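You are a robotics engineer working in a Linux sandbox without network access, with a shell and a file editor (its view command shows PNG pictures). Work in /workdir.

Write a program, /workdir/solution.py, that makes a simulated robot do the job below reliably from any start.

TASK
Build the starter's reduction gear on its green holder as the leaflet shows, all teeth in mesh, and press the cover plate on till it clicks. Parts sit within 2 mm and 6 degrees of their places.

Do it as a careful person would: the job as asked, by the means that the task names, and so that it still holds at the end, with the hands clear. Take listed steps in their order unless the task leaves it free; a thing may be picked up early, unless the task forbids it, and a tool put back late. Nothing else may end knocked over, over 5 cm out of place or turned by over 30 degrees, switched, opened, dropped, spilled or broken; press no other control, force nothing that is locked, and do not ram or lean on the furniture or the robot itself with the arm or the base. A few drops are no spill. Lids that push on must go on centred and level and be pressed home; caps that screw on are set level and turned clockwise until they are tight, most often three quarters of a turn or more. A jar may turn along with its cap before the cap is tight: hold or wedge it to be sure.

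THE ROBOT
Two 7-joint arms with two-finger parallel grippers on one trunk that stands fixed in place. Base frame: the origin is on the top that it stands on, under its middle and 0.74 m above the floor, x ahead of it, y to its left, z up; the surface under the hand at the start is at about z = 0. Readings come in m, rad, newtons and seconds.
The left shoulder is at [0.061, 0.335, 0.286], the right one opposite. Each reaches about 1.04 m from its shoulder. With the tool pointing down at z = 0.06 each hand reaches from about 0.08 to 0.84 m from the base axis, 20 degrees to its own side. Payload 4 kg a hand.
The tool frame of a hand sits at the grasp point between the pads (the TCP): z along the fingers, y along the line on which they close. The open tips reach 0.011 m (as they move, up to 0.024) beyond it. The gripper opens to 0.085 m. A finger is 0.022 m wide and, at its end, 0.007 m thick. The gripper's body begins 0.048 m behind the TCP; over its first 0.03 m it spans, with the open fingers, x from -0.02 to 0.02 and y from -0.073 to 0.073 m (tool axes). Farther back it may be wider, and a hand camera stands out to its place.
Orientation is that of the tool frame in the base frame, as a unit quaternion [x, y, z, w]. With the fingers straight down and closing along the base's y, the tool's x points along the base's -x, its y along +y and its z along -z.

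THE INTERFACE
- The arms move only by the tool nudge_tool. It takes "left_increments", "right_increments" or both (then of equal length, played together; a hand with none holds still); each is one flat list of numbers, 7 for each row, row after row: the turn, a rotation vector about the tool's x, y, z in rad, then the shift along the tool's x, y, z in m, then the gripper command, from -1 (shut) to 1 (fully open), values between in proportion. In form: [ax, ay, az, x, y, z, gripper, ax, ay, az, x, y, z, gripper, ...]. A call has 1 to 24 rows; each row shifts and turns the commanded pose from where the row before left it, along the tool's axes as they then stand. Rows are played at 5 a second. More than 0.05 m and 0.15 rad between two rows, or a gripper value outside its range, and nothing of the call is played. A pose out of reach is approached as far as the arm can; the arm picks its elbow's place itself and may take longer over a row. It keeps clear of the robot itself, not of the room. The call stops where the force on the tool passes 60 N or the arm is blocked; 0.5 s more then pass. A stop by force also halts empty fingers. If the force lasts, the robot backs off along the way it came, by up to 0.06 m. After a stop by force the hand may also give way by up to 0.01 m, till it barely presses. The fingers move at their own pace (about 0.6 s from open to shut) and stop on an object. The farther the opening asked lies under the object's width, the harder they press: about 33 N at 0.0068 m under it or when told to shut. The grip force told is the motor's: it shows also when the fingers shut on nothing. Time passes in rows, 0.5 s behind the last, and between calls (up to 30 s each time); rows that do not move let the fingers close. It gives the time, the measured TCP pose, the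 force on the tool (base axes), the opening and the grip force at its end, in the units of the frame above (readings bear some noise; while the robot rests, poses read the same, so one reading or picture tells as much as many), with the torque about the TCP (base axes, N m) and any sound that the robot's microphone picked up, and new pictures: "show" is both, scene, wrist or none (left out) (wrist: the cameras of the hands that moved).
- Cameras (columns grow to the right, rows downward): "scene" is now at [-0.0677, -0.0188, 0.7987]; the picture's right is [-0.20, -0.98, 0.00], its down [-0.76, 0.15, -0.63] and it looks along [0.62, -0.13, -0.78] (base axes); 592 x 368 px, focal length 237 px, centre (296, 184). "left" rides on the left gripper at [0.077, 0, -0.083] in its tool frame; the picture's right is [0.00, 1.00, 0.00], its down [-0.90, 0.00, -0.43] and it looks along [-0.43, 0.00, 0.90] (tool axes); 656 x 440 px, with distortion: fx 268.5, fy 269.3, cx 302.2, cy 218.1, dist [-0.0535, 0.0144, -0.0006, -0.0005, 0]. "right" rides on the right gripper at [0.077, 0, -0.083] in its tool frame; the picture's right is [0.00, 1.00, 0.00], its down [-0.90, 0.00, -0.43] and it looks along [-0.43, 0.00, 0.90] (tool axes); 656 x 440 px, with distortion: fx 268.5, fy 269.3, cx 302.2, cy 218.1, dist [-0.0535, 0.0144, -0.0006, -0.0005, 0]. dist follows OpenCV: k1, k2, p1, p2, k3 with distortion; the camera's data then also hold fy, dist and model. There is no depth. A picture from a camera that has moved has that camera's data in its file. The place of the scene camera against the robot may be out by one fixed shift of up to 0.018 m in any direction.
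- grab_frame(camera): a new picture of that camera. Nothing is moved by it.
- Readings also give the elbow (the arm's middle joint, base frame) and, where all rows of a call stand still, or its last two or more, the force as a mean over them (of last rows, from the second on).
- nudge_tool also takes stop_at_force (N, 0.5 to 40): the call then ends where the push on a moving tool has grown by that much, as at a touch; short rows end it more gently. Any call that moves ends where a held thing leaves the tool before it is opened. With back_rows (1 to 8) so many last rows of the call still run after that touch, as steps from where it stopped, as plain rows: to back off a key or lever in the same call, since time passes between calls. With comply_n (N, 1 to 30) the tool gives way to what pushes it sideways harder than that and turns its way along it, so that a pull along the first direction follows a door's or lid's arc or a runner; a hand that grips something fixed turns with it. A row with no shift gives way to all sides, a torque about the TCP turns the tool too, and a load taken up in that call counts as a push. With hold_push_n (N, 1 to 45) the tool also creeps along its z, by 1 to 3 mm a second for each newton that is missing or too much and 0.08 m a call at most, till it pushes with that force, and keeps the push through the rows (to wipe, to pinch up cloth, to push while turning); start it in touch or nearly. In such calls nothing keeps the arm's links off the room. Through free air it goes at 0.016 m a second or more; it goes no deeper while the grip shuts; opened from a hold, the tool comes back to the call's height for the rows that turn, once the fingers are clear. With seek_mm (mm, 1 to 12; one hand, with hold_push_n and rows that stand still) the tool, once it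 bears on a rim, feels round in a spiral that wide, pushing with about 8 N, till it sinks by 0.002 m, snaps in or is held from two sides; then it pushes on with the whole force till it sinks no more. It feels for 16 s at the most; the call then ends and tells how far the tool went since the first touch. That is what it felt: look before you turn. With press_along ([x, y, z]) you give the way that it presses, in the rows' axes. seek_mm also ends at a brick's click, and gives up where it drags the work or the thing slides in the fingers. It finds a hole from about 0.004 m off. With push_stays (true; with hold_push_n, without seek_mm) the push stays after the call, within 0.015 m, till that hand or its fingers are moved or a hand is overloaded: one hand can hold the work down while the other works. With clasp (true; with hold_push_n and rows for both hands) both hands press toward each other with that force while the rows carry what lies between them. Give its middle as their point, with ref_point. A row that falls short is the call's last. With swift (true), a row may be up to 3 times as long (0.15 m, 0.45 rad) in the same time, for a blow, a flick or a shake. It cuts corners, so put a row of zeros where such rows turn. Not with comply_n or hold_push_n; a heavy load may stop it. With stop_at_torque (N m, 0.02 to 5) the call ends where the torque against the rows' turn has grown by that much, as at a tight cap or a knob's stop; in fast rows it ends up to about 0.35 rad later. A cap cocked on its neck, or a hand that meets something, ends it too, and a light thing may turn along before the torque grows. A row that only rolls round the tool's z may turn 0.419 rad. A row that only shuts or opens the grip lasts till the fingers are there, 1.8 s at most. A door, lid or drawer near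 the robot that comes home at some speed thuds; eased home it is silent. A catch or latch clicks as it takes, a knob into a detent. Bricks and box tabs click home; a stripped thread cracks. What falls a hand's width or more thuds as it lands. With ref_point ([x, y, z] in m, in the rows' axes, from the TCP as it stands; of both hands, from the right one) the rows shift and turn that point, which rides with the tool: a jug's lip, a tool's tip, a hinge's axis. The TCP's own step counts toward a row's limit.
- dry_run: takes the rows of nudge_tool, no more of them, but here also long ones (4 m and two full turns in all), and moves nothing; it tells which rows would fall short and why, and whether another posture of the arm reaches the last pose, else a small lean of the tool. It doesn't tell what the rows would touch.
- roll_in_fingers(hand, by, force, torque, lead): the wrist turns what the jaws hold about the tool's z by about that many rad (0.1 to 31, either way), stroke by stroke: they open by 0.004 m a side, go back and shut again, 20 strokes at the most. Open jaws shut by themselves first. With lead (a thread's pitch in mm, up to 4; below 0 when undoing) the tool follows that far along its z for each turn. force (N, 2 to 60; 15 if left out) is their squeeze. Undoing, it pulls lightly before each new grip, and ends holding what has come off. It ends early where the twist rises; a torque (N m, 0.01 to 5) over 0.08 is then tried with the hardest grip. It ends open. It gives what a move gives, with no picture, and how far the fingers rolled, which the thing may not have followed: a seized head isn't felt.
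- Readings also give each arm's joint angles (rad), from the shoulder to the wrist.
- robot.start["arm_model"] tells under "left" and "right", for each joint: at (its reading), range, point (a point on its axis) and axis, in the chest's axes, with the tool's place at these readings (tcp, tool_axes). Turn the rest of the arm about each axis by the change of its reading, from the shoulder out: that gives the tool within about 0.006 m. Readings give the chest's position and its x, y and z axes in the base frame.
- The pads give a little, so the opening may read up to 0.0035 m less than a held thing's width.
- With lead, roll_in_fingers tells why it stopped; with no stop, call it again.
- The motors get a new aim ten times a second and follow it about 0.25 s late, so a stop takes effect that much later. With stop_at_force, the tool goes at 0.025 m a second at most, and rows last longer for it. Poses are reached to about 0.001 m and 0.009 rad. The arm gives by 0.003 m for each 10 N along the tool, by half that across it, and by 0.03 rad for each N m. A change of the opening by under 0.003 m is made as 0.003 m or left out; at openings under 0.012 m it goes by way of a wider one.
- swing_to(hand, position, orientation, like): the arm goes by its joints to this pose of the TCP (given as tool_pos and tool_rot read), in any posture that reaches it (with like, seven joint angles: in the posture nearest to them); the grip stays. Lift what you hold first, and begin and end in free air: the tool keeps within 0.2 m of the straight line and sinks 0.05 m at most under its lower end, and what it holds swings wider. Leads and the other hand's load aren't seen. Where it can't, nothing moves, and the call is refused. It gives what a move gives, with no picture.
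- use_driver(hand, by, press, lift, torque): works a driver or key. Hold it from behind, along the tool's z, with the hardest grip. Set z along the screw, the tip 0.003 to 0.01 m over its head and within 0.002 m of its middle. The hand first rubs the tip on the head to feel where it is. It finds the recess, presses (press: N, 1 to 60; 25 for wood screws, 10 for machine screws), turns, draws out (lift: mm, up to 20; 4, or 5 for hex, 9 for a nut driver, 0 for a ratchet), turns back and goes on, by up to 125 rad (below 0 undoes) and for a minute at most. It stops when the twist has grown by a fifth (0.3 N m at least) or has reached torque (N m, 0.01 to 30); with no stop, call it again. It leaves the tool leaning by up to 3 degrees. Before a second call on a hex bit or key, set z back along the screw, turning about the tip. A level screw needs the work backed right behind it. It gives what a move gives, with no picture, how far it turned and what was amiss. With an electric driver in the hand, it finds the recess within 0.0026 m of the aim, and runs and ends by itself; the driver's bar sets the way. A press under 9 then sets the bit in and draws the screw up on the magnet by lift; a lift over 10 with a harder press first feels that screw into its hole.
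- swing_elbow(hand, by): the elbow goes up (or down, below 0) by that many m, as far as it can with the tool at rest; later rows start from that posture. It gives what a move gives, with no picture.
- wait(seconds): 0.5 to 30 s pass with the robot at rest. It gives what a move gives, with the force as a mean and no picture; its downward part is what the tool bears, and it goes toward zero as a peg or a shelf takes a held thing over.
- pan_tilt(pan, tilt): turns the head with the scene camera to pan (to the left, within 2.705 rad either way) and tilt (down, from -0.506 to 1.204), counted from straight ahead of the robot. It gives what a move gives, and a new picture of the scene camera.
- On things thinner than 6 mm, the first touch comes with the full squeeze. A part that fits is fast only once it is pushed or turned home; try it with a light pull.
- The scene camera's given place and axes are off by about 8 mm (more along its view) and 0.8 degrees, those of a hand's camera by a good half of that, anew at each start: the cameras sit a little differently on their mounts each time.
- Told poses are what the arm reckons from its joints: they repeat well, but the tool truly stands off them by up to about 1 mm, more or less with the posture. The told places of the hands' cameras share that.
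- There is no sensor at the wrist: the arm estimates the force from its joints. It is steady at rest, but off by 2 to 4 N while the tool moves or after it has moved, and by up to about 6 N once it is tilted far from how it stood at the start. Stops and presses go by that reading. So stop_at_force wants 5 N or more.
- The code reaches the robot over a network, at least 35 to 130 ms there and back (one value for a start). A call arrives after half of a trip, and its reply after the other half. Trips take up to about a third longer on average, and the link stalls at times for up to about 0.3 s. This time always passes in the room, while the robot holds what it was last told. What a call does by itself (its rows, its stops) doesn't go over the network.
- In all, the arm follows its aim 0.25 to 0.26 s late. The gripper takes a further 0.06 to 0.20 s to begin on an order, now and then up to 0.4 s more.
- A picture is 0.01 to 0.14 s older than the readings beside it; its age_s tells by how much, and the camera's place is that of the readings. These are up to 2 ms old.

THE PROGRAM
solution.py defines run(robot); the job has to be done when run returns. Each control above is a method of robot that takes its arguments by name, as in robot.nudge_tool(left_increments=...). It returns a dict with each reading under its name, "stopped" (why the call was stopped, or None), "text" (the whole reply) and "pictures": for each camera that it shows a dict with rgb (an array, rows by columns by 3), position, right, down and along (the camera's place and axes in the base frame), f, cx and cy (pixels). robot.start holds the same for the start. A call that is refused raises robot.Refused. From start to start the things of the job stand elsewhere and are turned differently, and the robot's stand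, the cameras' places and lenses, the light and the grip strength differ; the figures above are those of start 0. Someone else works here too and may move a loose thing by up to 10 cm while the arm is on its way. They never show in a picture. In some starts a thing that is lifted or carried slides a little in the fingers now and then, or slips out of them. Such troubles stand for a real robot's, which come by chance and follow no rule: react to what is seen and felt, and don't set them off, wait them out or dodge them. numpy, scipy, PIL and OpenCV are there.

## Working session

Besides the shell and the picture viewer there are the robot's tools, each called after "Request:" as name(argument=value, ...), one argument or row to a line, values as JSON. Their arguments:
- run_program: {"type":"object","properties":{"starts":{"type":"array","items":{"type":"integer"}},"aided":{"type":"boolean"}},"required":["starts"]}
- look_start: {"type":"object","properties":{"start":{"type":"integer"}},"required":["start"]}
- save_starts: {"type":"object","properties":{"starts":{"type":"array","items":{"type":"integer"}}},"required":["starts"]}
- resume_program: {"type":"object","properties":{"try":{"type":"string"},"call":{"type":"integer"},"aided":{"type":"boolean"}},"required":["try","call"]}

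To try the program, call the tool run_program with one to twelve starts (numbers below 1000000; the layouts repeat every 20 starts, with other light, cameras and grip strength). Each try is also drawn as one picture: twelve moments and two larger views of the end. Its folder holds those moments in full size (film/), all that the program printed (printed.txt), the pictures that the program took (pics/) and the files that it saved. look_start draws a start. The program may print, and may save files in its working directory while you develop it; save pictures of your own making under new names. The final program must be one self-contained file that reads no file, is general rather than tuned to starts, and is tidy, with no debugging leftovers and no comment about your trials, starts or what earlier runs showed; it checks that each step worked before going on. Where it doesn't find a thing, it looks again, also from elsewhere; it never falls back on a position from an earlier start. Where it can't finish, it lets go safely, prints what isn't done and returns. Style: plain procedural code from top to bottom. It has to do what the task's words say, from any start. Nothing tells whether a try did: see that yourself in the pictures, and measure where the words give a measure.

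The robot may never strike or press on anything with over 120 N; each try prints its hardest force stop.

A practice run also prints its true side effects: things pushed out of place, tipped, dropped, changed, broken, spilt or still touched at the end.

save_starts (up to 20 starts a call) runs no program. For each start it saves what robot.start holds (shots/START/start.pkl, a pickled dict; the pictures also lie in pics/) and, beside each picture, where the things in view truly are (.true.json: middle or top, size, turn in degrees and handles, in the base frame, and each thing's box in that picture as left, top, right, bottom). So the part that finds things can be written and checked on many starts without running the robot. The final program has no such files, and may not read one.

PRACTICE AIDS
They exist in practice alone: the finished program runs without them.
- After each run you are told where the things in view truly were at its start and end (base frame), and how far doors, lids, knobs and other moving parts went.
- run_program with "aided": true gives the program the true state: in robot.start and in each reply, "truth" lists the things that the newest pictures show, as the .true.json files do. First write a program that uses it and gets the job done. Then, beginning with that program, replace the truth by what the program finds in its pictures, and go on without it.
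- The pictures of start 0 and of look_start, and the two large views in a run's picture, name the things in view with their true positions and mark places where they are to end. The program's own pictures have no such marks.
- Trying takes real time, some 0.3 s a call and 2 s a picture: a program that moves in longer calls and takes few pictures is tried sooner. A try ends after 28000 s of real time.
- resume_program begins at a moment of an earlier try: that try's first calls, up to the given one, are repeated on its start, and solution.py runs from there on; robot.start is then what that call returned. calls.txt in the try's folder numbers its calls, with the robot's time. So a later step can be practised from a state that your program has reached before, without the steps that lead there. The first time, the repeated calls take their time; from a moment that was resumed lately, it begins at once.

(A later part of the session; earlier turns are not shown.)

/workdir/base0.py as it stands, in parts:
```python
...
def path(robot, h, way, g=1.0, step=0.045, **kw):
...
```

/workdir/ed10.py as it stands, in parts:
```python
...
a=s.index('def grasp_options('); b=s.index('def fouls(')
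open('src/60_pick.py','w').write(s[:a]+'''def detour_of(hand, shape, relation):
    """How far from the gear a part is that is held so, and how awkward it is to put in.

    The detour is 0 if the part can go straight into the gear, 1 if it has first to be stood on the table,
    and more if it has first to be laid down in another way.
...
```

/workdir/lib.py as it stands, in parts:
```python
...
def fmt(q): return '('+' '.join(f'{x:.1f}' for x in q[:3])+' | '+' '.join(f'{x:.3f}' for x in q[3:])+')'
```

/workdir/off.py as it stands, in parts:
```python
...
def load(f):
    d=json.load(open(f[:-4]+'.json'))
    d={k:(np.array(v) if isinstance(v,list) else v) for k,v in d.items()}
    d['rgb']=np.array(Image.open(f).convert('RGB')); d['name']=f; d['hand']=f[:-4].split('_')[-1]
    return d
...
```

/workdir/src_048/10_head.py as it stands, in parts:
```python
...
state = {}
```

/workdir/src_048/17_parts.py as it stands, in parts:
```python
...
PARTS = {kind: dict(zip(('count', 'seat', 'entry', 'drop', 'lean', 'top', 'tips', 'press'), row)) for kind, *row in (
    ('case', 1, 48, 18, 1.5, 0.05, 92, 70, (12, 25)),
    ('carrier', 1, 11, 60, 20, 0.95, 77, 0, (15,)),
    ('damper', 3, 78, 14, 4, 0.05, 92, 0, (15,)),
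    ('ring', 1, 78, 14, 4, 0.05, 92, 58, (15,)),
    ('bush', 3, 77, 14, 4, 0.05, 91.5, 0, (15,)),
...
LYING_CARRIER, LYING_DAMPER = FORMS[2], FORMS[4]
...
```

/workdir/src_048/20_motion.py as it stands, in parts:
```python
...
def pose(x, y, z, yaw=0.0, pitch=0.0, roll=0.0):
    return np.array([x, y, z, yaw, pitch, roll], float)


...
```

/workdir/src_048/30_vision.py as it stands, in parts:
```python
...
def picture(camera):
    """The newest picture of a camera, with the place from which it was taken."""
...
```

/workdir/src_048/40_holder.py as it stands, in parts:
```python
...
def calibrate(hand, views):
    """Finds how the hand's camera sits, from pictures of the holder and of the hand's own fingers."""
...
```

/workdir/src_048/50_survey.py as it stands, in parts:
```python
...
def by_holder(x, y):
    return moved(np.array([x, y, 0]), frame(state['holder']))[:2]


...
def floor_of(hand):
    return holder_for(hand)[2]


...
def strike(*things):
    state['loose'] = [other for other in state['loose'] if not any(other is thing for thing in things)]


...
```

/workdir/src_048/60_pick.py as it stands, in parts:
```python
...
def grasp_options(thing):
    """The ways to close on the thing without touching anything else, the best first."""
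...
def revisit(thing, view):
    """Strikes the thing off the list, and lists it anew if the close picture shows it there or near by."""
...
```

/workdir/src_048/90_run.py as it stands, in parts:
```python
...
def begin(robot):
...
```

```bash
cd /workdir && sed -n 680,792p solution.py; sed -n 1214,1386p solution.py
```

```text
# ---------------------------------------------------------------- keeping clear of things

def surface(thing):
    return moved(BODY[thing['form']['kind']], frame(thing['place']) @ frame(thing['form']['origin']))


def fixtures():
    return ROBOT + [moved(BODY[name], frame(state[name])) for name in ('holder', 'leaflet', 'block') if name in state]


def obstacles(but=None):
    things = [surface(thing) for thing in state['loose'] + built_things() if thing is not but]
    return np.vstack([*fixtures(), moved(BODY['wall'], frame(state['holder'])), *things])


def hand_points(q, width):
    corners = [corner for low, high in gripper_boxes(width) for corner in itertools.product(*zip(low, high))]
    return np.array(corners) @ axes_of(q).T + q[:3]


def gaps_to(bodies, points):
    """How far each of the points is from the box round each of the bodies."""
    low, high = np.min(bodies, axis=1, keepdims=True), np.max(bodies, axis=1, keepdims=True)
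    return np.linalg.norm(np.maximum(np.maximum(low - points, points - high), 0), axis=2)


def room(poses, width, points, load=None, enough=0):
    """The least gap between the points and the hand, with the points of its load, at any of the poses."""
    boxes, least = gripper_boxes(width), 100.0
    for q in poses:
        near = points[np.linalg.norm(points[:, :2] - q[:2], axis=1) < 150 + 330 * np.hypot(*q[4:])]
        from_hand = (near - q[:3]) @ axes_of(q)
        gaps = gaps_to(boxes, from_hand)
        if load is not None:  # it fills neither its box in the hand's axes nor its level one
            to_load = np.maximum(gaps_to([load @ FINGERS_DOWN], from_hand), gaps_to([moved(load, frame(q))], near))
            gaps = np.minimum(gaps, to_load)
        over_table = hand_points(q, width)[:, 2].min() - state['holder'][2]
        least = min(least, gaps.min(initial=100), 10 * (over_table - 1))
        if least < enough:
            break
    return least


def load_points():
    """The held part's surface in the hand's axes, or None."""
    return state['held'] and surface(state['held'])


def wound(hand, q):
    return np.r_[q[:3], nearest(q[3], middle_yaw(hand, q)), q[4:]]


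def strain(hand, q):
    """How awkward the pose is for the arm: 0 in the middle of its range, 10 or more beyond it."""
    wrist = q[:3] - 310 * axes_of(q)[:, 2]
    stretch = np.linalg.norm(wrist - np.r_[SHOULDER[hand], 286])
    twist = abs(q[3] - middle_yaw(hand, q))
    if not 225 < stretch < 740 or twist > 3.0:
        return 10.0
    return max(0, 300 - stretch) / 40 + max(0, stretch - 600) / 60 + 2 * max(0, twist - 1.9) + 0.05 * twist


def way_to(hand, goal, height=SKY, then=(), but=None):
    """A free way to the goal at that height: straight, by the holder, or after a step toward the holder. Or None.

    The arm has to reach all of it, and from there the further poses.
    """
    if strain(hand, goal) >= 10:
        return None
    berth = moved(BODY['leaflet'] * (1, 1.2, 1.08) - (15, 0, 0), frame(state['leaflet']))  # a touch would shift it
    start, points = state['aim'][hand], np.vstack([obstacles(but), berth])
    leave, arrive = (np.r_[state['holder'][:2], max(height, start[2], goal[2]), q[3:]] for q in (start, goal))
    for way in (route(hand, start, goal, height), route(hand, start, leave, SKY) + route(hand, arrive, goal, height),
                [start] + route(hand, start + pose(*(0.25 * (leave - start)[:2]), 0), goal, height)):
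        free = room(stations(way[0], way[1:], 30, 0.3)[1:], state['width'][hand], points, load_points()) >= 1
        if free and reachable(hand, way + list(then)):
            return way
    return None


def go(hand, goal, height=SKY, then=(), but=None, show='none'):
    """Takes the hand to the goal if there is a way, and tells whether it came there.

    A hand that finds no way on from close by the robot first goes back as it came.
    """
    ease_arm(hand)
    way, trail = way_to(hand, goal, height, then, but), state['trail'][hand]
    while way is None and trail and state['aim'][hand][0] < 80:
        move(hand, [at_height(q, max(q[2], state['aim'][hand][2])) for q in trail.pop()[::-1]])
        way = way_to(hand, goal, height, then, but)
    if way is None:
        return False
    trail.append(way)
    return move(hand, way, show=show)


def park(hand):
    """Swings the arm as far to its own side as there is room, and tells whether it is out of the way."""
    for turn in np.arange(1.3, -0.9, -0.3):
        for radius, z in ((390, 210), (330, 210), (280, 330)):
            xy = SHOULDER[hand] + polar(radius, state['holder'][3] + SIDE[hand] * turn)
            if go(hand, pose(*xy, z, middle_yaw(hand, xy) - SIDE[hand] * 1.2), z):
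                return True
    return False


def take_turn(hand):
    """Tells whether this arm may work, after getting the other one out of its way."""
    if state['at work'] != hand and park(OTHER[hand]):
        state['at work'] = hand
    return state['at work'] == hand



# ---------------------------------------------------------------- looking about

def by_holder(x, y):
    return moved(np.array([x, y, 0]), frame(state['holder']))[:2]


def holder_for(hand):
    """The holder's place as this hand reckons it."""
    return state['holder seen by'].get(hand, state['holder'])


def floor_of(hand):
    return holder_for(hand)[2]


def camera_over(xy, z, yaw):
    """The pose at this height that brings the hand's camera right over the point."""
    return pose(*(xy[:2] + polar(77, yaw)), z, yaw)


def look(hand, q, height=SKY):
    """The picture that the hand's camera takes at the pose, or None if it doesn't get there."""
    return picture(hand) if go(hand, q, height, show='wrist') else None


def look_down(hand, xy, yaw, z=SKY, back=0):
    """A picture of the spot from as nearly above it as the hand can; best at this yaw, and this far back."""
    for more, up in ((0, 0), (50, 0), (-30, 70), (100, 40), (160, 90)):
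        for turn in (0, 0.5, -0.5, 1.1, -1.1, 1.8, -1.8, 2.6, -2.6):
            q = wound(hand, camera_over(xy[:2] - polar(back + more, yaw + turn), z + up, yaw + turn))
            view = strain(hand, q) < 2.2 and room([q], OPEN, np.vstack(ROBOT)) > 40 and look(hand, q, z)
            if view:
                return view
    return None


def look_round(hand, spot, z):
    """Pictures of the spot from three sides; all of them from outside, if the gear hangs over it."""
    state['width'][hand] = OPEN
    yaw, (x, y) = state['aim'][hand][3], state['holder'][:2] - spot[:2]
    looks = (yaw, 28), (yaw, 75), (yaw + math.copysign(1.6, middle_yaw(hand, spot) - yaw), 55)
    if is_overhung(spot):
        looks = [(math.atan2(y, x) + turn, 90) for turn in (-0.7, 0, 0.7)]
    views = [look_down(hand, spot, yaw, z, back) for yaw, back in looks]
    return [view for view in views if view]


def find_holder():
    """Looks for the holder in the pictures at hand, then with the head turned this way and that."""
    views = [picture(camera) for camera in state['reply']['pictures']]
    for pan in (0.0, 0.6, -0.6, None):
        place, sure = max((spot_holder(view, (320, 0), 400) for view in views), key=lambda found: found[1])
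        if sure > 0.5:
            state['holder'] = np.r_[place[:2], 0, nearest(place[3], 0)]
            state['leaflet'] = np.r_[by_holder(150, 0), state['holder'][2:]]
            return True
        if pan is not None:
            state['reply'] = state['robot'].pan_tilt(pan=pan, tilt=1.0)
            views = [picture('scene')]
    return False


def survey(hand, wide):
    """Pictures all round the holder and of the hand's side of the table. The first also show the camera's mount."""
    side, views = SIDE[hand], []
    if not take_turn(hand):
        return []
    state['width'][hand] = OPEN
    for turn, z, back in ((-2.3, 265, 30), (-1.5, 140, 0), (-0.8, 265, -30), (0.0, 140, 60), (0.8, 265, 30),
                          (1.6, 140, 0), (2.3, 265, -30)):
        yaw = middle_yaw(hand, state['holder']) + side * turn
        views.append(look(hand, camera_over(state['holder'][:2] - polar(back, yaw), z, yaw)))
    if hand not in state['mount'] and calibrate(hand, [view for view in views if view]):
        state['holder'] = state['holder seen by'][hand]
    for q in (pose(190, side * 90, 265, side * 2.6), pose(340, side * 330, 265, side * 2.7),
              camera_over(by_holder(40, side * 280), 265, state['holder'][3] + side * TURN / 4)):
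        views.append(look(hand, wound(hand, q), 265))
    for x, y in ((30, 480), (30, 680), (-200, 680)) if wide else ():
        views.append(look_down(hand, by_holder(x, side * y), state['aim'][hand][3], 300))
    return [mounted(view, state['mount'][hand]) for view in views if view and hand in state['mount']]


def take_stock(wide=False):
    """Looks over the table and lists the loose things on it."""
    views = [view for hand in sorted(HANDS, key=lambda hand: hand != state['at work']) for view in survey(hand, wide)]
    if not views:
        return
    find_leaflet(views)
    find_block(views)
    state['loose'], centre, half = [], by_holder(-80, 0), 800 if wide else 500
    for kind in sorted(dict.fromkeys(missing()), key=lambda kind: PARTS[kind]['count'] + (kind == 'damper')):
        note(search(kind, views, centre, half), missing().count(kind) + 1)
    if not len(state['clutter']):
        note_clutter(views, centre, 800)
    suspect(strangers(missing()[0], views, centre, half))


def note_clutter(views, centre, half):
    """Notes the spots where something lies that is none of the gear's parts, as far as they are known."""
    (plain, seen), points = tint_shares(views, [PLAIN, ANY], centre, half, 5, 4)
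    clutter = points[seen - plain > 0.5][:, :2]
    for kind, part in PARTS.items():
        for thing in listed_as(kind)[:part['count']]:
            clutter = clutter[np.linalg.norm(clutter - thing['place'][:2], axis=1) > extent(kind) + 15]
    state['clutter'] = clutter


def look_about(kind, spot):
    """Lists the things of this kind that two high pictures show round the spot."""
    hand = state['at work']
    state['width'][hand] = OPEN
    state['may lie'].add(kind)
    views = [look_down(hand, spot, middle_yaw(hand, spot) + turn, 240, 40) for turn in (-TURN / 4, TURN / 4)]
    views = [view for view in views if view]
    if views:
        note(search(kind, views, spot, 260), missing().count(kind) + 1)
        suspect(strangers(kind, views, spot, 260))


def suspect(things):
    """Adds to the things that are worth a closer look."""
    for thing in state['suspects']:
        if all(distance(thing['place'], new['place']) > 20 for new in things):
            things.append(thing)
    state['suspects'] = sorted((thing for thing in things if promise(thing) > 0.3), key=promise, reverse=True)[:3]


def note(things, most):
    """Adds the most promising of the things to the list. Of two that take up one spot, the surer stays."""
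    for thing in sorted(things, key=promise, reverse=True)[:most]:
        rivals = [other for other in state['loose'] if listed(thing, [other]) or listed(other, [thing])]
        if promise(thing) > 0.3 and all(other['sure'] < thing['sure'] for other in rivals):
            strike(*rivals)
            state['loose'].append(thing)


def strike(*things):
    state['loose'] = [other for other in state['loose'] if not any(other is thing for thing in things)]


def misses_at(spot, kind=None, within=15):
    """How often a part of this kind was sought there in vain or, with no kind, any part had to be shifted there."""
    return sum(distance(place, spot) < within for sought, place in state['misses'] if sought == kind)


def promise(thing):
    """How likely the thing is one of the gear's parts, which lie about its holder, and is to be had."""
    away, cluttered = distance(state['holder'], thing['place']), distance(state['clutter'], thing['place']) < 5
    far, misses = np.clip((away - 420) / 80, 0, 1), misses_at(thing['place'], thing['form']['kind'])
    return thing['sure'] - away / 2500 - 0.2 * far - (0.15 + 0.5 * far) * cluttered - 0.15 * misses


def listed_as(kind):
    """The listed things of this kind that are worth going for, the most promising first."""
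    things = [thing for thing in state['loose'] if thing['form']['kind'] == kind and promise(thing) > 0.3]
    return sorted(things, key=promise, reverse=True)


def built(kind):
    return state['built'].count(kind)


def missing():
    return [kind for kind, part in PARTS.items() for _ in range(part['count'] - built(kind))]


# ---------------------------------------------------------------- picking a part up

# How the fingers can come at a grip: their lean, their shift to the side and how much wider than the part they open.
APPROACHES = [(0, 0, 12)] + [(side * lean, -side * 4, 12) for lean in (0.3, 0.6, 0.8) for side in (1, -1)]
CRAMPED = [(lean, shift, 5) for lean, shift, _ in APPROACHES] + [(0, 7, 5), (0, -7, 5)]
```

```bash
cd /workdir && python - <<'EOF'
import glob,json,cv2,numpy as np
ims=[]
for n in (223,227,232,235,239,246,250,257,266,283,292,297,323,396,403,409):
    f=[g for g in glob.glob('runs/050_start123/pics/*.json') if int(g.split('/')[-1].split('_')[0])==n and 'scene' not in g][0]
    j=json.load(open(f)); im=cv2.imread(f[:-4]+'png')
    low=j['position'][2]<0.2
    x,y=(302,245) if low else (302,100)
    h=70 if low else 100
    c=cv2.resize(im[max(0,y-h):y+h,x-h:x+h],(400,400),interpolation=cv2.INTER_CUBIC)
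    c=(255*(c/255.)**0.6).astype('u1')
    cv2.putText(c,f.split('/')[-1][:-5],(2,18),0,0.6,(0,255,255),2); ims.append(c)
    print(n,f.split('/')[-1],np.round(np.array(j['position'])*1000),np.round(j['right'],2),np.round(j['along'],2))
cv2.imwrite('pics/a.png',np.vstack([np.hstack(ims[i:i+4]) for i in range(0,16,4)]))
EOF
```

```text
223 223_left.json [ 187. -300.  218.] [-0.61  0.79  0.  ] [ 0.34  0.27 -0.9 ]
227 227_left.json [ 256. -343.  134.] [-0.53 -0.85 -0.  ] [-0.37  0.23 -0.9 ]
232 232_left.json [ 184. -299.  219.] [-0.71  0.7  -0.  ] [ 0.3  0.3 -0.9]
235 235_left.json [ 234. -245.  219.] [-0.56 -0.83 -0.  ] [-0.35  0.24 -0.9 ]
239 239_left.json [ 313. -254.  133.] [-0.13 -0.99 -0.  ] [-0.43  0.06 -0.9 ]
246 246_left.json [ 236. -244.  219.] [-0.58 -0.81 -0.  ] [-0.35  0.25 -0.9 ]
250 250_left.json [ 160. -233.  133.] [0.13 0.99 0.  ] [ 0.43 -0.05 -0.9 ]
257 257_left.json [ 208. -240.  233.] [0.13 0.99 0.  ] [ 0.43 -0.06 -0.9 ]
266 266_left.json [ 228. -314.  134.] [-0.99  0.11  0.  ] [ 0.04  0.37 -0.93]
283 283_left.json [  21. -200.  218.] [ 0.    1.   -0.01] [ 0.91 -0.01 -0.41]
292 292_left.json [ 175. -199.  218.] [-1.   -0.03  0.  ] [-0.02  0.43 -0.9 ]
297 297_left.json [ 177. -277.  128.] [-1.   -0.02  0.  ] [-0.01  0.43 -0.9 ]
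323 323_left.json [ 175. -277.  127.] [-1.  0.  0.] [-0.    0.43 -0.9 ]
396 396_left.json [ 175. -200.  218.] [-1.   -0.02  0.  ] [-0.01  0.43 -0.9 ]
403 403_right.json [ 178. -200.  216.] [-0.47 -0.89  0.01] [-0.39  0.2  -0.9 ]
409 409_right.json [ 304. -203.   44.] [ 0.   -1.   -0.01] [-0.95 -0.   -0.32]
```

View /workdir/pics/a.png

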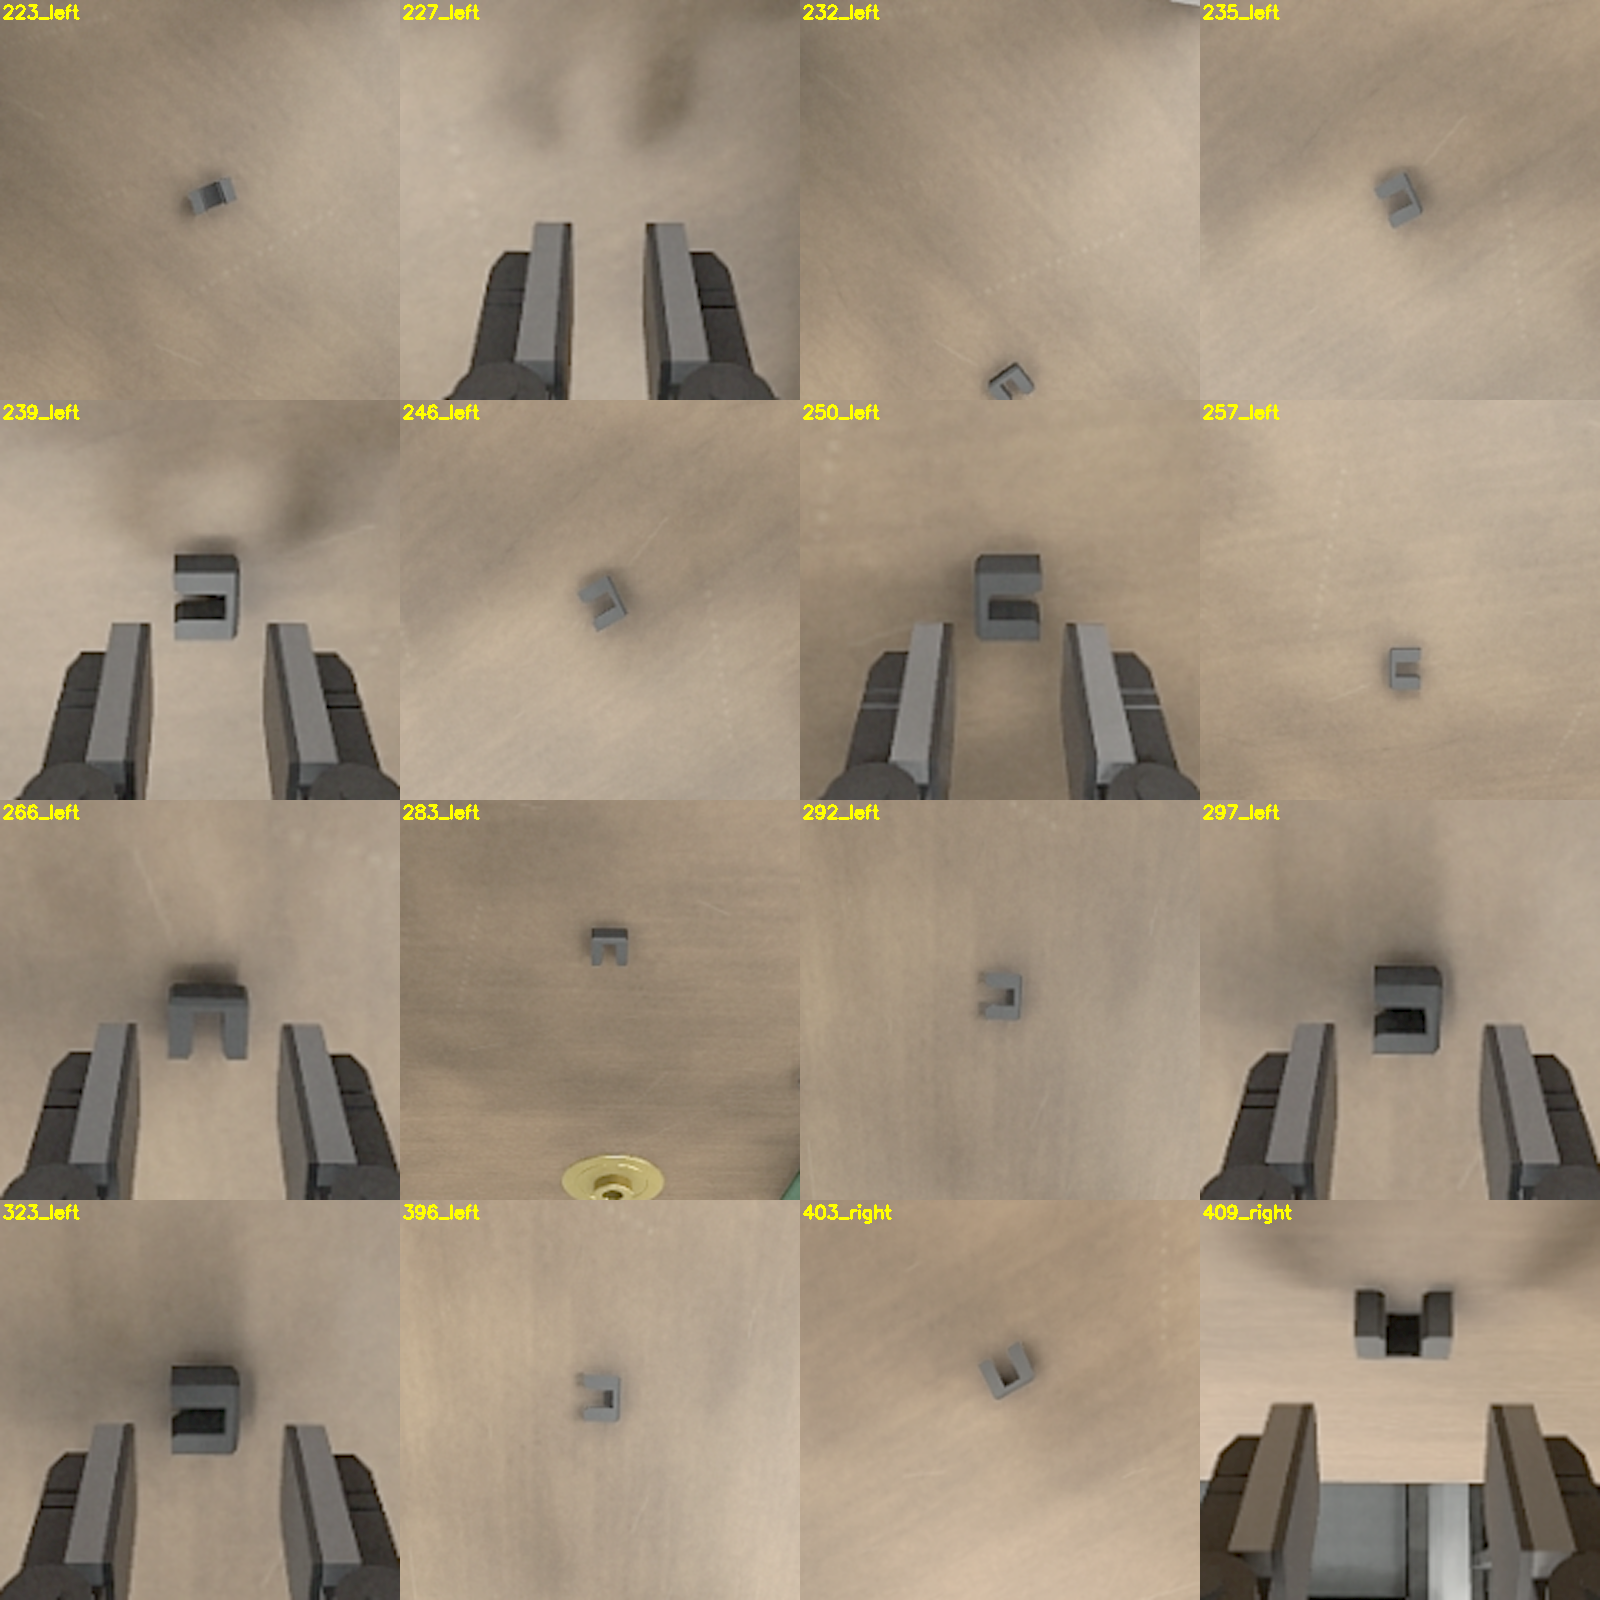

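```bash
cd /workdir; cat t66.py; cat lib.py | head -80; ls dev; sed -n 500,522p solution.py; sed -n 793,845p solution.py; sed -n 915,933p solution.py; sed -n 984,1022p solution.py
```

```text
# offline: investigate falls to the other hand when the first cannot look
from lib import *
load_state('047_start250',620)
V={v['n']:v for v in load_views('047_start250')}
calls=[]
def look_round(hand,spot,z):
    calls.append(hand)
    return [] if hand=='left' else [full(V[n]) for n in (616,618,620)]
def take_turn(hand): state['at work']=hand; return True
def set_right(thing,toward=None):
    print('set_right',fmt(thing['place']),thing['sure'],[(o['hand'],round(o['cost'],1)) for o in grasp_options(thing)[:3]]); return True
import lib; lib.look_round=look_round; lib.take_turn=take_turn; lib.set_right=set_right
investigate('planet',np.array([207,-392,4.]))
print(calls,state['misses'][-1])
import glob,json,pickle,sys,time
for _f in sorted(glob.glob('/workdir/src/[0-9]*.py')): exec(compile(open(_f).read(),_f,'exec'))
from PIL import Image
np.set_printoptions(suppress=True,precision=2,linewidth=170)
def save(ims,cols=3,name='/workdir/pics/s.png'):
    h=max(i.shape[0] for i in ims); w=max(i.shape[1] for i in ims); S=np.zeros((h*((len(ims)+cols-1)//cols),w*cols,3),np.uint8)
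    for i,im in enumerate(ims):
        if im.ndim==2: im=np.repeat(im[...,None],3,2)
        S[(i//cols)*h:(i//cols)*h+im.shape[0],(i%cols)*w:(i%cols)*w+im.shape[1]]=np.clip(im,0,255)
    Image.fromarray(S).save(name)
def overlay(v,E,n=300,col=(255,0,0),margin=8,text=''):
    uv=project(v,E[:,:3]); c=(uv.max(0)+uv.min(0))/2
    half=(uv.max(0)-uv.min(0)).max()/2+margin; z=n/(2*half)
    im=cv2.warpAffine(v['rgb'],np.array([[z,0,(half-c[0])*z],[0,z,(half-c[1])*z]]),(n,n),flags=cv2.INTER_CUBIC)
    im=(255*(im/255.)**0.75).astype(np.uint8)
    if col:
        for q in (uv+half-c)*z: cv2.circle(im,(int(q[0]*16),int(q[1]*16)),14,col,-1,cv2.LINE_AA,4)
    cv2.putText(im,text,(2,12),0,0.4,(255,255,0),1)
    return im
def start_views(s):
    state.update(reply=pickle.load(open(f'/workdir/shots/{s}/start.pkl','rb')),mount={})
    return [picture(c) for c in ('scene','left','right')]

def load_survey(s,run=None):
    f=sorted(glob.glob(f'/workdir/runs/{run or "*"}_start{s}/survey.pkl'))[-1]
    d=pickle.load(open(f,'rb')); state.update(d)
    for v in d['views']: v['tones']=cv2.GaussianBlur(16*np.sqrt(v['rgb'].astype(np.float32)+8),(0,0),0.6)
    d['views'][:]=[tinted(v) for v in d['views']]
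    state['holder']=np.mean(list(d['holder seen by'].values()),axis=0)
    th={}
    for v in d['views']:
        t=v.get('truth') or []
        if isinstance(t,dict): t=[x for l in t.values() for x in (l['things'] if isinstance(l,dict) else l)]
        for x in t: th[(x['name'],tuple(np.round(np.array(x['centre'])[:2]*100)))]=x
    return d['views'],list(th.values())
def mosaic(V,c=(280,0),half=480,z=0,cell=1.5):
    ims,ws=[],[]
    for v in V:
        im,w,P=overhead(v,c,half,z,cell); ims.append(im); ws.append(w)
    ims=np.array(ims); ws=np.array(ws)**6
    m=(ims*ws[...,None]).sum(0)/(ws.sum(0)[...,None]+1e-12)
    return np.clip(m**2/256-8,0,255)[::-1,::-1].astype(np.uint8).copy()
def run_dir(r): return (glob.glob(f'/workdir/runs/{r}') or sorted(glob.glob(f'/workdir/runs/{r}*')))[-1]
def load_views(r,pick=None):
    V=pickle.load(open(run_dir(r)+'/views.pkl','rb'))
    return V
def full(v):
    v=dict(v); v['rgb']=cv2.imdecode(v['png'],1)
    v['tones']=cv2.GaussianBlur(16*np.sqrt(v['rgb'].astype(np.float32)+8),(0,0),0.6)
    state['held']=v['held'] and {"form":(FORMS+[SUN_ON_TIP])[v["held"][0]] if isinstance(v["held"][0],int) else v["held"][0],'place':v['held'][1]}
    return tinted(masked(v))
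def load_state(r,n=None):
    state['may lie']=set(PARTS); state['clutter']=np.zeros((0,2)); state['failed grips']=[]
    f=sorted(glob.glob(run_dir(r)+'/state*.pkl'))
    f=f[0] if n is None else [x for x in f if int(x[-8:-4])<=n][-1]
    d=pickle.load(open(f,'rb')); un=lambda t:dict(t,form=(FORMS+[SUN_ON_TIP])[t["form"]] if isinstance(t["form"],int) else t["form"])
    state.update(d); state.update(suspects=[],loose=[un(t) for t in d["loose"]],built=[t if isinstance(t,str) else FORMS[t["form"]]["kind"] for t in d["built"]],held=d["held"] and un(d["held"]))
def truths(v):
    t=v.get('truth') or []
    if isinstance(t,dict): t=[x for l in t.values() for x in (l['things'] if isinstance(l,dict) else l)]
    return t
def fmt(q): return '('+' '.join(f'{x:.1f}' for x in q[:3])+' | '+' '.join(f'{x:.3f}' for x in q[3:])+')'
drop.py
inhand.py
late.py
log.py
resume.py
stop.py
survey.py

def picture(camera):
    """The newest picture of a camera, with the place from which it was taken."""
    view = dict(state['reply']['pictures'][camera], camera=camera)
    u, _, v = np.linalg.svd(np.stack([view['right'], view['down'], view['along']], axis=1))
    view['told'] = u @ v
    view['tones'] = cv2.GaussianBlur(16 * np.sqrt(view['rgb'].astype(np.float32) + 8), (0, 0), 0.6)
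    if camera == 'scene':
        view.update(eye=np.array(view['position']) * 1000, axes=view['told'], fy=view['f'], dist=np.zeros(5),
                    clear=np.ones(view['rgb'].shape[:2], np.uint8))
        return view
    view.update(tool=measured(camera), width=opening(camera))
    return tinted(masked(mounted(view, state['mount'].get(camera))))


def mounted(view, mount):
    """The view with the camera's mount (a shift from the grasp point and a small turn) applied."""
    if mount is None:
        mount = np.r_[(np.array(view['position']) * 1000 - view['tool'][:3]) @ view['told'], 0, 0, 0]
    return dict(view, mount=mount, eye=view['tool'][:3] + view['told'] @ mount[:3],
                axes=view['told'] @ Rotation.from_rotvec(mount[3:]).as_matrix())


# ---------------------------------------------------------------- the holder and the cameras' mounts

def spot_holder(view, centre, half):
    """The holder's place (x, y, z, yaw, pitch, roll) in one picture, and how sure that is."""
    image, weight, points = overhead(view, centre, half, 30, 4)
    green = (image[..., 1] - image[..., 0] > 0.06 * image[..., 1]) & (image[..., 1] > image[..., 2]) & (weight > 0)
    amount = cv2.GaussianBlur(green.astype(np.float32), (0, 0), 9)
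    if amount.max() < 0.45:
        return None, 0.0
    score, _, points = match([view], [np.vstack([arc(30, 62, 90), arc(17, 62, 50)])], points[peak(amount)], 90, 1.5)
    near, yaws = points[peak(score)], np.arange(0, TURN, 0.04)
    score, best, points = match([view], [turned(oblong(-50, 75, 60, 6, 60, 2), yaw) for yaw in yaws], near, 120, 1.5)
    cell = peak(score * (np.linalg.norm(points[..., :2] - near[:2], axis=-1) < 5))
    return fit(lambda place: [(view, placed(HOLDER, place))], [*points[cell][:2], 0, yaws[best[cell]], 0, 0],
               [5, 5, 5, 0.05, 0.01, 0.01], (5, 3, 2, 1.5))


def calibrate(hand, views):
    """Finds how the hand's camera sits, from pictures of the holder and of the hand's own fingers."""
    spotted = [(view, *spot_holder(view, state['holder'], 120)) for view in views]
    spotted = [(view, project(view, placed(HOLDER, place)[:, :3])) for view, place, sure in spotted if sure > 0.5]
    if len(spotted) < 4:
        return False
    guess = np.r_[np.mean([view['mount'] for view, _ in spotted], axis=0), state['holder'][:4]]
    spread = np.array([6, 6, 6, 0.012, 0.012, 0.012, 30, 30, 2, 0.1])

    def misses(shift):
        numbers = guess + shift * spread
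        points = placed(HOLDER, numbers[6:])[:, :3]
        return np.concatenate([0.2 * (project(mounted(view, numbers[:6]), points) - pixels).ravel()
                               for view, pixels in spotted] + [shift])

    def scene(numbers, fingers):
        pairs, outline = [], placed(HOLDER, numbers[6:])
        for view, _ in spotted:
            view = mounted(view, numbers[:6])
            pairs.append((view, outline))
            if fingers:
                pairs.append((dict(view, clear=np.ones_like(view['clear'])), in_base(FINGERS, view['tool'])))
        return pairs

    numbers = guess + least_squares(misses, np.zeros(10), loss='soft_l1').x * spread
    numbers, _ = fit(lambda numbers: scene(numbers, False), numbers, spread * [1, 1, 1, 1, 1, 1, 1, 1, 0.01, 1])
    numbers, sure = fit(lambda numbers: scene(numbers, True), numbers, spread, (4, 3, 2, 1.5))
    if sure < 0.5:
        return False
    state['mount'][hand], state['holder seen by'][hand] = numbers[:6], numbers[6:]
    return True


# ---------------------------------------------------------------- finding things in pictures

def hidden(view, points):
def is_overhung(xy):
    return built('case') and 30 < distance(state['holder'], xy) < 70


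def level_at(xy):
    """The height of what is under the spot: the block, the holder's plate or the table."""
    x, y = seen_from('holder', xy)
    return 63 if on_block(xy) else 8 if -50 < x < 75 and abs(y) < 60 else 0


def ground(shape, xy):
    """The height of what the form would rest on at this spot, or None if it could not be there."""
    if not could_lie(xy):
        return None
    if shape is STANDING['sun']:
        return None if 'block' in state and np.linalg.norm(seen_from('block', xy)) > 160 else 0
    return 0 if on_block(xy) and shape['around'] >= 30 else level_at(xy)


def refine(shape, views, place):
    """The form's place, fitted to the views, and how well it fits. It counts as upright unless it clearly leans."""
    def scene(place):
        return [(view, placed(shape['outline'], place)) for view in views]

    if shape['tilt']:
        place, sure = fit(scene, place, [3, 3, 1, 0.1, shape['tilt'], shape['tilt']])
        if np.hypot(*place[4:]) > 0.08:
            return place, sure
        top = moved(np.array([0, 0, shape['level']]), frame(place))
        place = pose(*top[:2], floor_of(views[0]['camera']), place[3])
    return fit(scene, place, [3, 3, 0.2 + 8 * shape['tilt'], 0.1 * bool(shape['period']), 0, 0])


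def judged(shape, view, place):
    """The thing of this form that fits best from that place on, with how sure that is."""
    place, sure = refine(shape, [view], place)
    thing = {'form': shape, 'place': place, 'sure': sure}
    if shape['around'] < 30:
        thing['sure'] *= stands_out(thing, view)
    elif shape is LYING_CARRIER:
        thing['sure'] *= 1.2  # its round edges are faint
    return thing


def pin_down(shape, view, near):
    """The thing of this form that fits best close to a spot, with how sure that is."""
    floor, size = floor_of(view['camera']) + near[2], np.abs(shape['outline'][:, :2]).max()
    cell, slack = min(max(size / 40, 0.5), 1.3), 4 + size / 2
    yaws = np.arange(0, shape['period'] or 0.01, min(0.12, 2 * cell / size))
    outlines = [flattened(placed(shape['outline'], [0, 0, floor, yaw]), view, near, shape['level'] + floor)
                for yaw in yaws]
    score, best, points = match([view], outlines, near, 1.2 * size + slack, cell)
    score = score * (np.linalg.norm(points[..., :2] - near[:2], axis=-1) < slack)
    found = [judged(shape, view, pose(*points[spot][:2], floor, yaws[best[spot]]))
             for spot in best_cells(score, 1, 0.7 * score.max() - 0.01, 3)]
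    return max(found, key=lambda thing: thing['sure'])
```

```bash
cd /workdir && cat > t73.py <<'EOF'
from lib import *
import os
rows=[]
for r in sorted(glob.glob('runs/04[0-8]_start*')):
    f=sorted(glob.glob(r+'/state*.pkl'))
    if not f: continue
    try: d=pickle.load(open(f[-1],'rb'))
    except Exception as e: continue
    h=d.get('holder seen by',{})
    if len(h)==2: print(os.path.basename(r),'left %.2f right %.2f holder %.2f   diff %.2f'%(h['left'][2],h['right'][2],d['holder'][2],h['left'][2]-h['right'][2]))
EOF
python t73.py; cat runs/050_start123/pics/297_left.json
```

```text
040_start40 left -0.94 right -0.76 holder -0.76   diff -0.17
040_start41 left -1.13 right -0.33 holder -0.33   diff -0.80
040_start42 left -0.88 right -0.83 holder -0.83   diff -0.05
040_start43 left -1.27 right -0.36 holder -0.36   diff -0.91
040_start44 left -1.13 right -0.85 holder -0.85   diff -0.28
040_start45 left -0.88 right -0.49 holder -0.49   diff -0.39
040_start46 left -0.50 right -0.67 holder -0.67   diff 0.17
040_start47 left -1.15 right -0.68 holder -0.68   diff -0.47
040_start48 left -0.89 right -0.36 holder -0.36   diff -0.53
040_start49 left -1.04 right -0.37 holder -0.37   diff -0.67
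040_start50 left -1.07 right -0.94 holder -0.94   diff -0.13
040_start51 left -1.39 right -0.79 holder -0.79   diff -0.60
041_start52 left -0.96 right -0.63 holder -0.63   diff -0.33
041_start53 left -0.98 right -0.43 holder -0.43   diff -0.54
041_start54 left -0.55 right -0.63 holder -0.63   diff 0.08
041_start55 left -0.78 right -0.65 holder -0.65   diff -0.12
041_start56 left -0.81 right -0.47 holder -0.47   diff -0.33
041_start57 left -0.70 right -0.34 holder -0.34   diff -0.37
041_start58 left -0.67 right -1.30 holder -1.30   diff 0.63
041_start59 left -1.01 right -0.75 holder -0.75   diff -0.25
041_start60 left -0.90 right -0.64 holder -0.64   diff -0.27
041_start61 left -0.97 right -0.77 holder -0.77   diff -0.20
041_start62 left -0.70 right -0.86 holder -0.86   diff 0.17
042_start58 left -0.67 right -1.30 holder -1.30   diff 0.63
043_start67 left -0.55 right -0.33 holder -0.33   diff -0.22
043_start69 left -0.80 right -0.50 holder -0.50   diff -0.30
043_start70 left -0.91 right -0.42 holder -0.42   diff -0.49
043_start71 left -0.76 right -0.65 holder -0.65   diff -0.11
043_start72 left -0.45 right -0.51 holder -0.51   diff 0.06
043_start76 left -1.09 right -0.29 holder -0.29   diff -0.81
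043_start78 left -0.76 right -0.53 holder -0.53   diff -0.24
043_start79 left -0.97 right -0.40 holder -0.40   diff -0.57
043_start82 left -0.68 right -0.66 holder -0.66   diff -0.02
043_start83 left -0.94 right -0.72 holder -0.72   diff -0.22
043_start92 left -1.07 right -0.02 holder -0.02   diff -1.05
043_start98 left -1.86 right -0.77 holder -0.77   diff -1.09
045_start103 left -1.00 right -0.91 holder -0.91   diff -0.09
045_start201 left -1.10 right -0.51 holder -0.51   diff -0.59
045_start205 left -0.99 right -1.38 holder -1.38   diff 0.39
045_start208 left -0.94 right -0.94 holder -0.94   diff -0.00
045_start212 left -0.69 right -0.36 holder -0.36   diff -0.33
045_start213 left -0.77 right -0.65 holder -0.65   diff -0.12
045_start214 left -0.90 right -0.70 holder -0.70   diff -0.20
045_start215 left -0.75 right -0.52 holder -0.52   diff -0.23
045_start216 left -0.44 right -0.66 holder -0.66   diff 0.22
045_start217 left -0.43 right -0.94 holder -0.94   diff 0.51
045_start218 left -1.00 right -0.71 holder -0.71   diff -0.29
045_start219 left -1.65 right -0.79 holder -0.79   diff -0.86
046_start232 left -0.61 right -0.42 holder -0.42   diff -0.19
046_start233 left -0.44 right 0.06 holder 0.06   diff -0.50
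046_start234 left -0.62 right 0.01 holder 0.01   diff -0.62
046_start235 left 0.27 right -0.69 holder -0.69   diff 0.96
046_start236 left -1.07 right -0.89 holder -0.89   diff -0.18
046_start237 left -0.51 right -0.76 holder -0.76   diff 0.25
046_start238 left -0.71 right -0.54 holder -0.54   diff -0.18
046_start239 left -1.01 right -1.16 holder -1.16   diff 0.16
046_start240 left -0.62 right -0.45 holder -0.45   diff -0.18
046_start241 left -1.01 right -0.77 holder -0.77   diff -0.24
046_start242 left -0.71 right -0.61 holder -0.61   diff -0.10
046_start243 left -0.76 right -0.91 holder -0.91   diff 0.15
047_start244 left -0.80 right -0.44 holder -0.44   diff -0.36
047_start245 left -0.41 right -0.54 holder -0.54   diff 0.13
047_start246 left -0.61 right -0.39 holder -0.39   diff -0.23
047_start247 left -0.61 right -0.64 holder -0.64   diff 0.03
047_start248 left -0.80 right -0.81 holder -0.81   diff 0.01
047_start249 left -0.77 right -0.67 holder -0.67   diff -0.10
047_start250 left -1.22 right -1.28 holder -1.28   diff 0.07
047_start251 left -0.74 right -0.11 holder -0.11   diff -0.63
047_start252 left -1.04 right -0.47 holder -0.47   diff -0.56
047_start253 left -0.69 right -1.45 holder -1.45   diff 0.76
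047_start254 left -0.55 right -0.65 holder -0.65   diff 0.10
047_start257 left -0.08 right -0.49 holder -0.49   diff 0.41
048_start247 left -0.61 right -0.64 holder -0.64   diff 0.03
{"position": [0.1767, -0.2774, 0.1282], "right": [-0.9999, -0.0161, 0.0029], "down": [-0.0133, 0.9032, 0.4291], "along": [-0.0096, 0.4289, -0.9033], "f": 268.5, "cx": 302.2, "cy": 218.1, "fy": 269.3, "dist": [-0.0535, 0.0144, -0.0006, -0.0005, 0], "model": "radial", "age_s": 0.026}
```

Request:
save_starts(
  starts=[123],
)

```text
shots/123: start.pkl, pics/000_scene.true.json, pics/000_right.true.json, pics/000_left.true.json
```

```bash
cd /workdir && cat > t74.py <<'EOF'
# offline: replay the calibration of an unaided run from its saved pictures
from lib import *
run,s,H=sys.argv[1],sys.argv[2],[float(a) for a in sys.argv[3:5]]
st=pickle.load(open(f'shots/{s}/start.pkl','rb'))
class R:
    start=st
    class Refused(Exception): pass
begin(R); state['holder']=np.array([*H,0,0.])
def cam(j):
    T=np.eye(4); u,_,v=np.linalg.svd(np.stack([j['right'],j['down'],j['along']],1)); T[:3,:3]=u@v; T[:3,3]=j['position']; return T
def view_of(f):
    hand='left' if 'left' in f else 'right'
    j=json.load(open(f)); T0=np.eye(4); T0[:3,:3]=Rotation.from_quat(st[hand+'_tool_rot']).as_matrix(); T0[:3,3]=st[hand+'_tool_pos']
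    T=cam(j)@np.linalg.inv(cam(st['pictures'][hand]))@T0
    j['rgb']=np.array(Image.open(f[:-4]+'png').convert('RGB'))
    state['reply']=dict(st,pictures={hand:j},**{hand+'_tool_pos':T[:3,3],hand+'_tool_rot':Rotation.from_matrix(T[:3,:3]).as_quat()})
    return picture(hand)
F=sorted((f for f in glob.glob(f'runs/{run}_start{s}/pics/*.json') if 'scene' not in f and 'true' not in f and '/000_' not in f),key=lambda f:int(f.split('/')[-1].split('_')[0]))
for hand in ('left','right'):
    if calibrate(hand,[view_of(f) for f in F if hand in f][:7]) if False else calibrate(hand,[view_of(f) for f in [g for g in F if hand in g][:7]]):
        state['holder']=state['holder seen by'][hand]
    print(hand,state['holder seen by'].get(hand))
state['leaflet']=np.r_[by_holder(200,0),state['holder'][2:]]
state['built']=['case','carrier','damper','damper']; state['may lie']=set(PARTS)
for hand,n in (('left',292),('right',403)):
    state['at work']=hand
    v=view_of([f for f in F if f'/{n}_' in f][0])
    t=revisit({'form':LYING_DAMPER,'place':pose(177,-200,floor_of(hand)),'sure':0.9},v)
    print(hand,fmt(t['place']),round(t['sure'],2),[(o['hand'],o['detour'],o['width'],round(o['pose'][4],1),round(o['cost'],1)) for o in grasp_options(t)[:4]])
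    strike(t)
EOF
python t74.py 050 123 357 10
```

```text
left [355.36  10.5   -2.34   0.  ]
right [357.35   9.37  -0.97  -0.  ]
left (175.1 -200.4 -2.3 | 0.012 0.000 0.000) 0.85 [('left', 2, 14.2, np.float64(0.0), np.float64(1.8)), ('left', 2, 16.2, np.float64(0.0), np.float64(2.0)), ('left', 2, 16.2, np.float64(0.0), np.float64(2.3)), ('left', 2, 14.2, np.float64(0.0), np.float64(4.4))]
right (176.8 -203.2 -0.9 | 0.001 0.000 0.000) 0.91 [('right', 1, 16.2, np.float64(-0.8), np.float64(3.8)), ('right', 1, 16.2, np.float64(0.8), np.float64(4.5)), ('left', 1, 16.2, np.float64(0.8), np.float64(5.0)), ('left', 1, 16.2, np.float64(-0.8), np.float64(5.3))]
```

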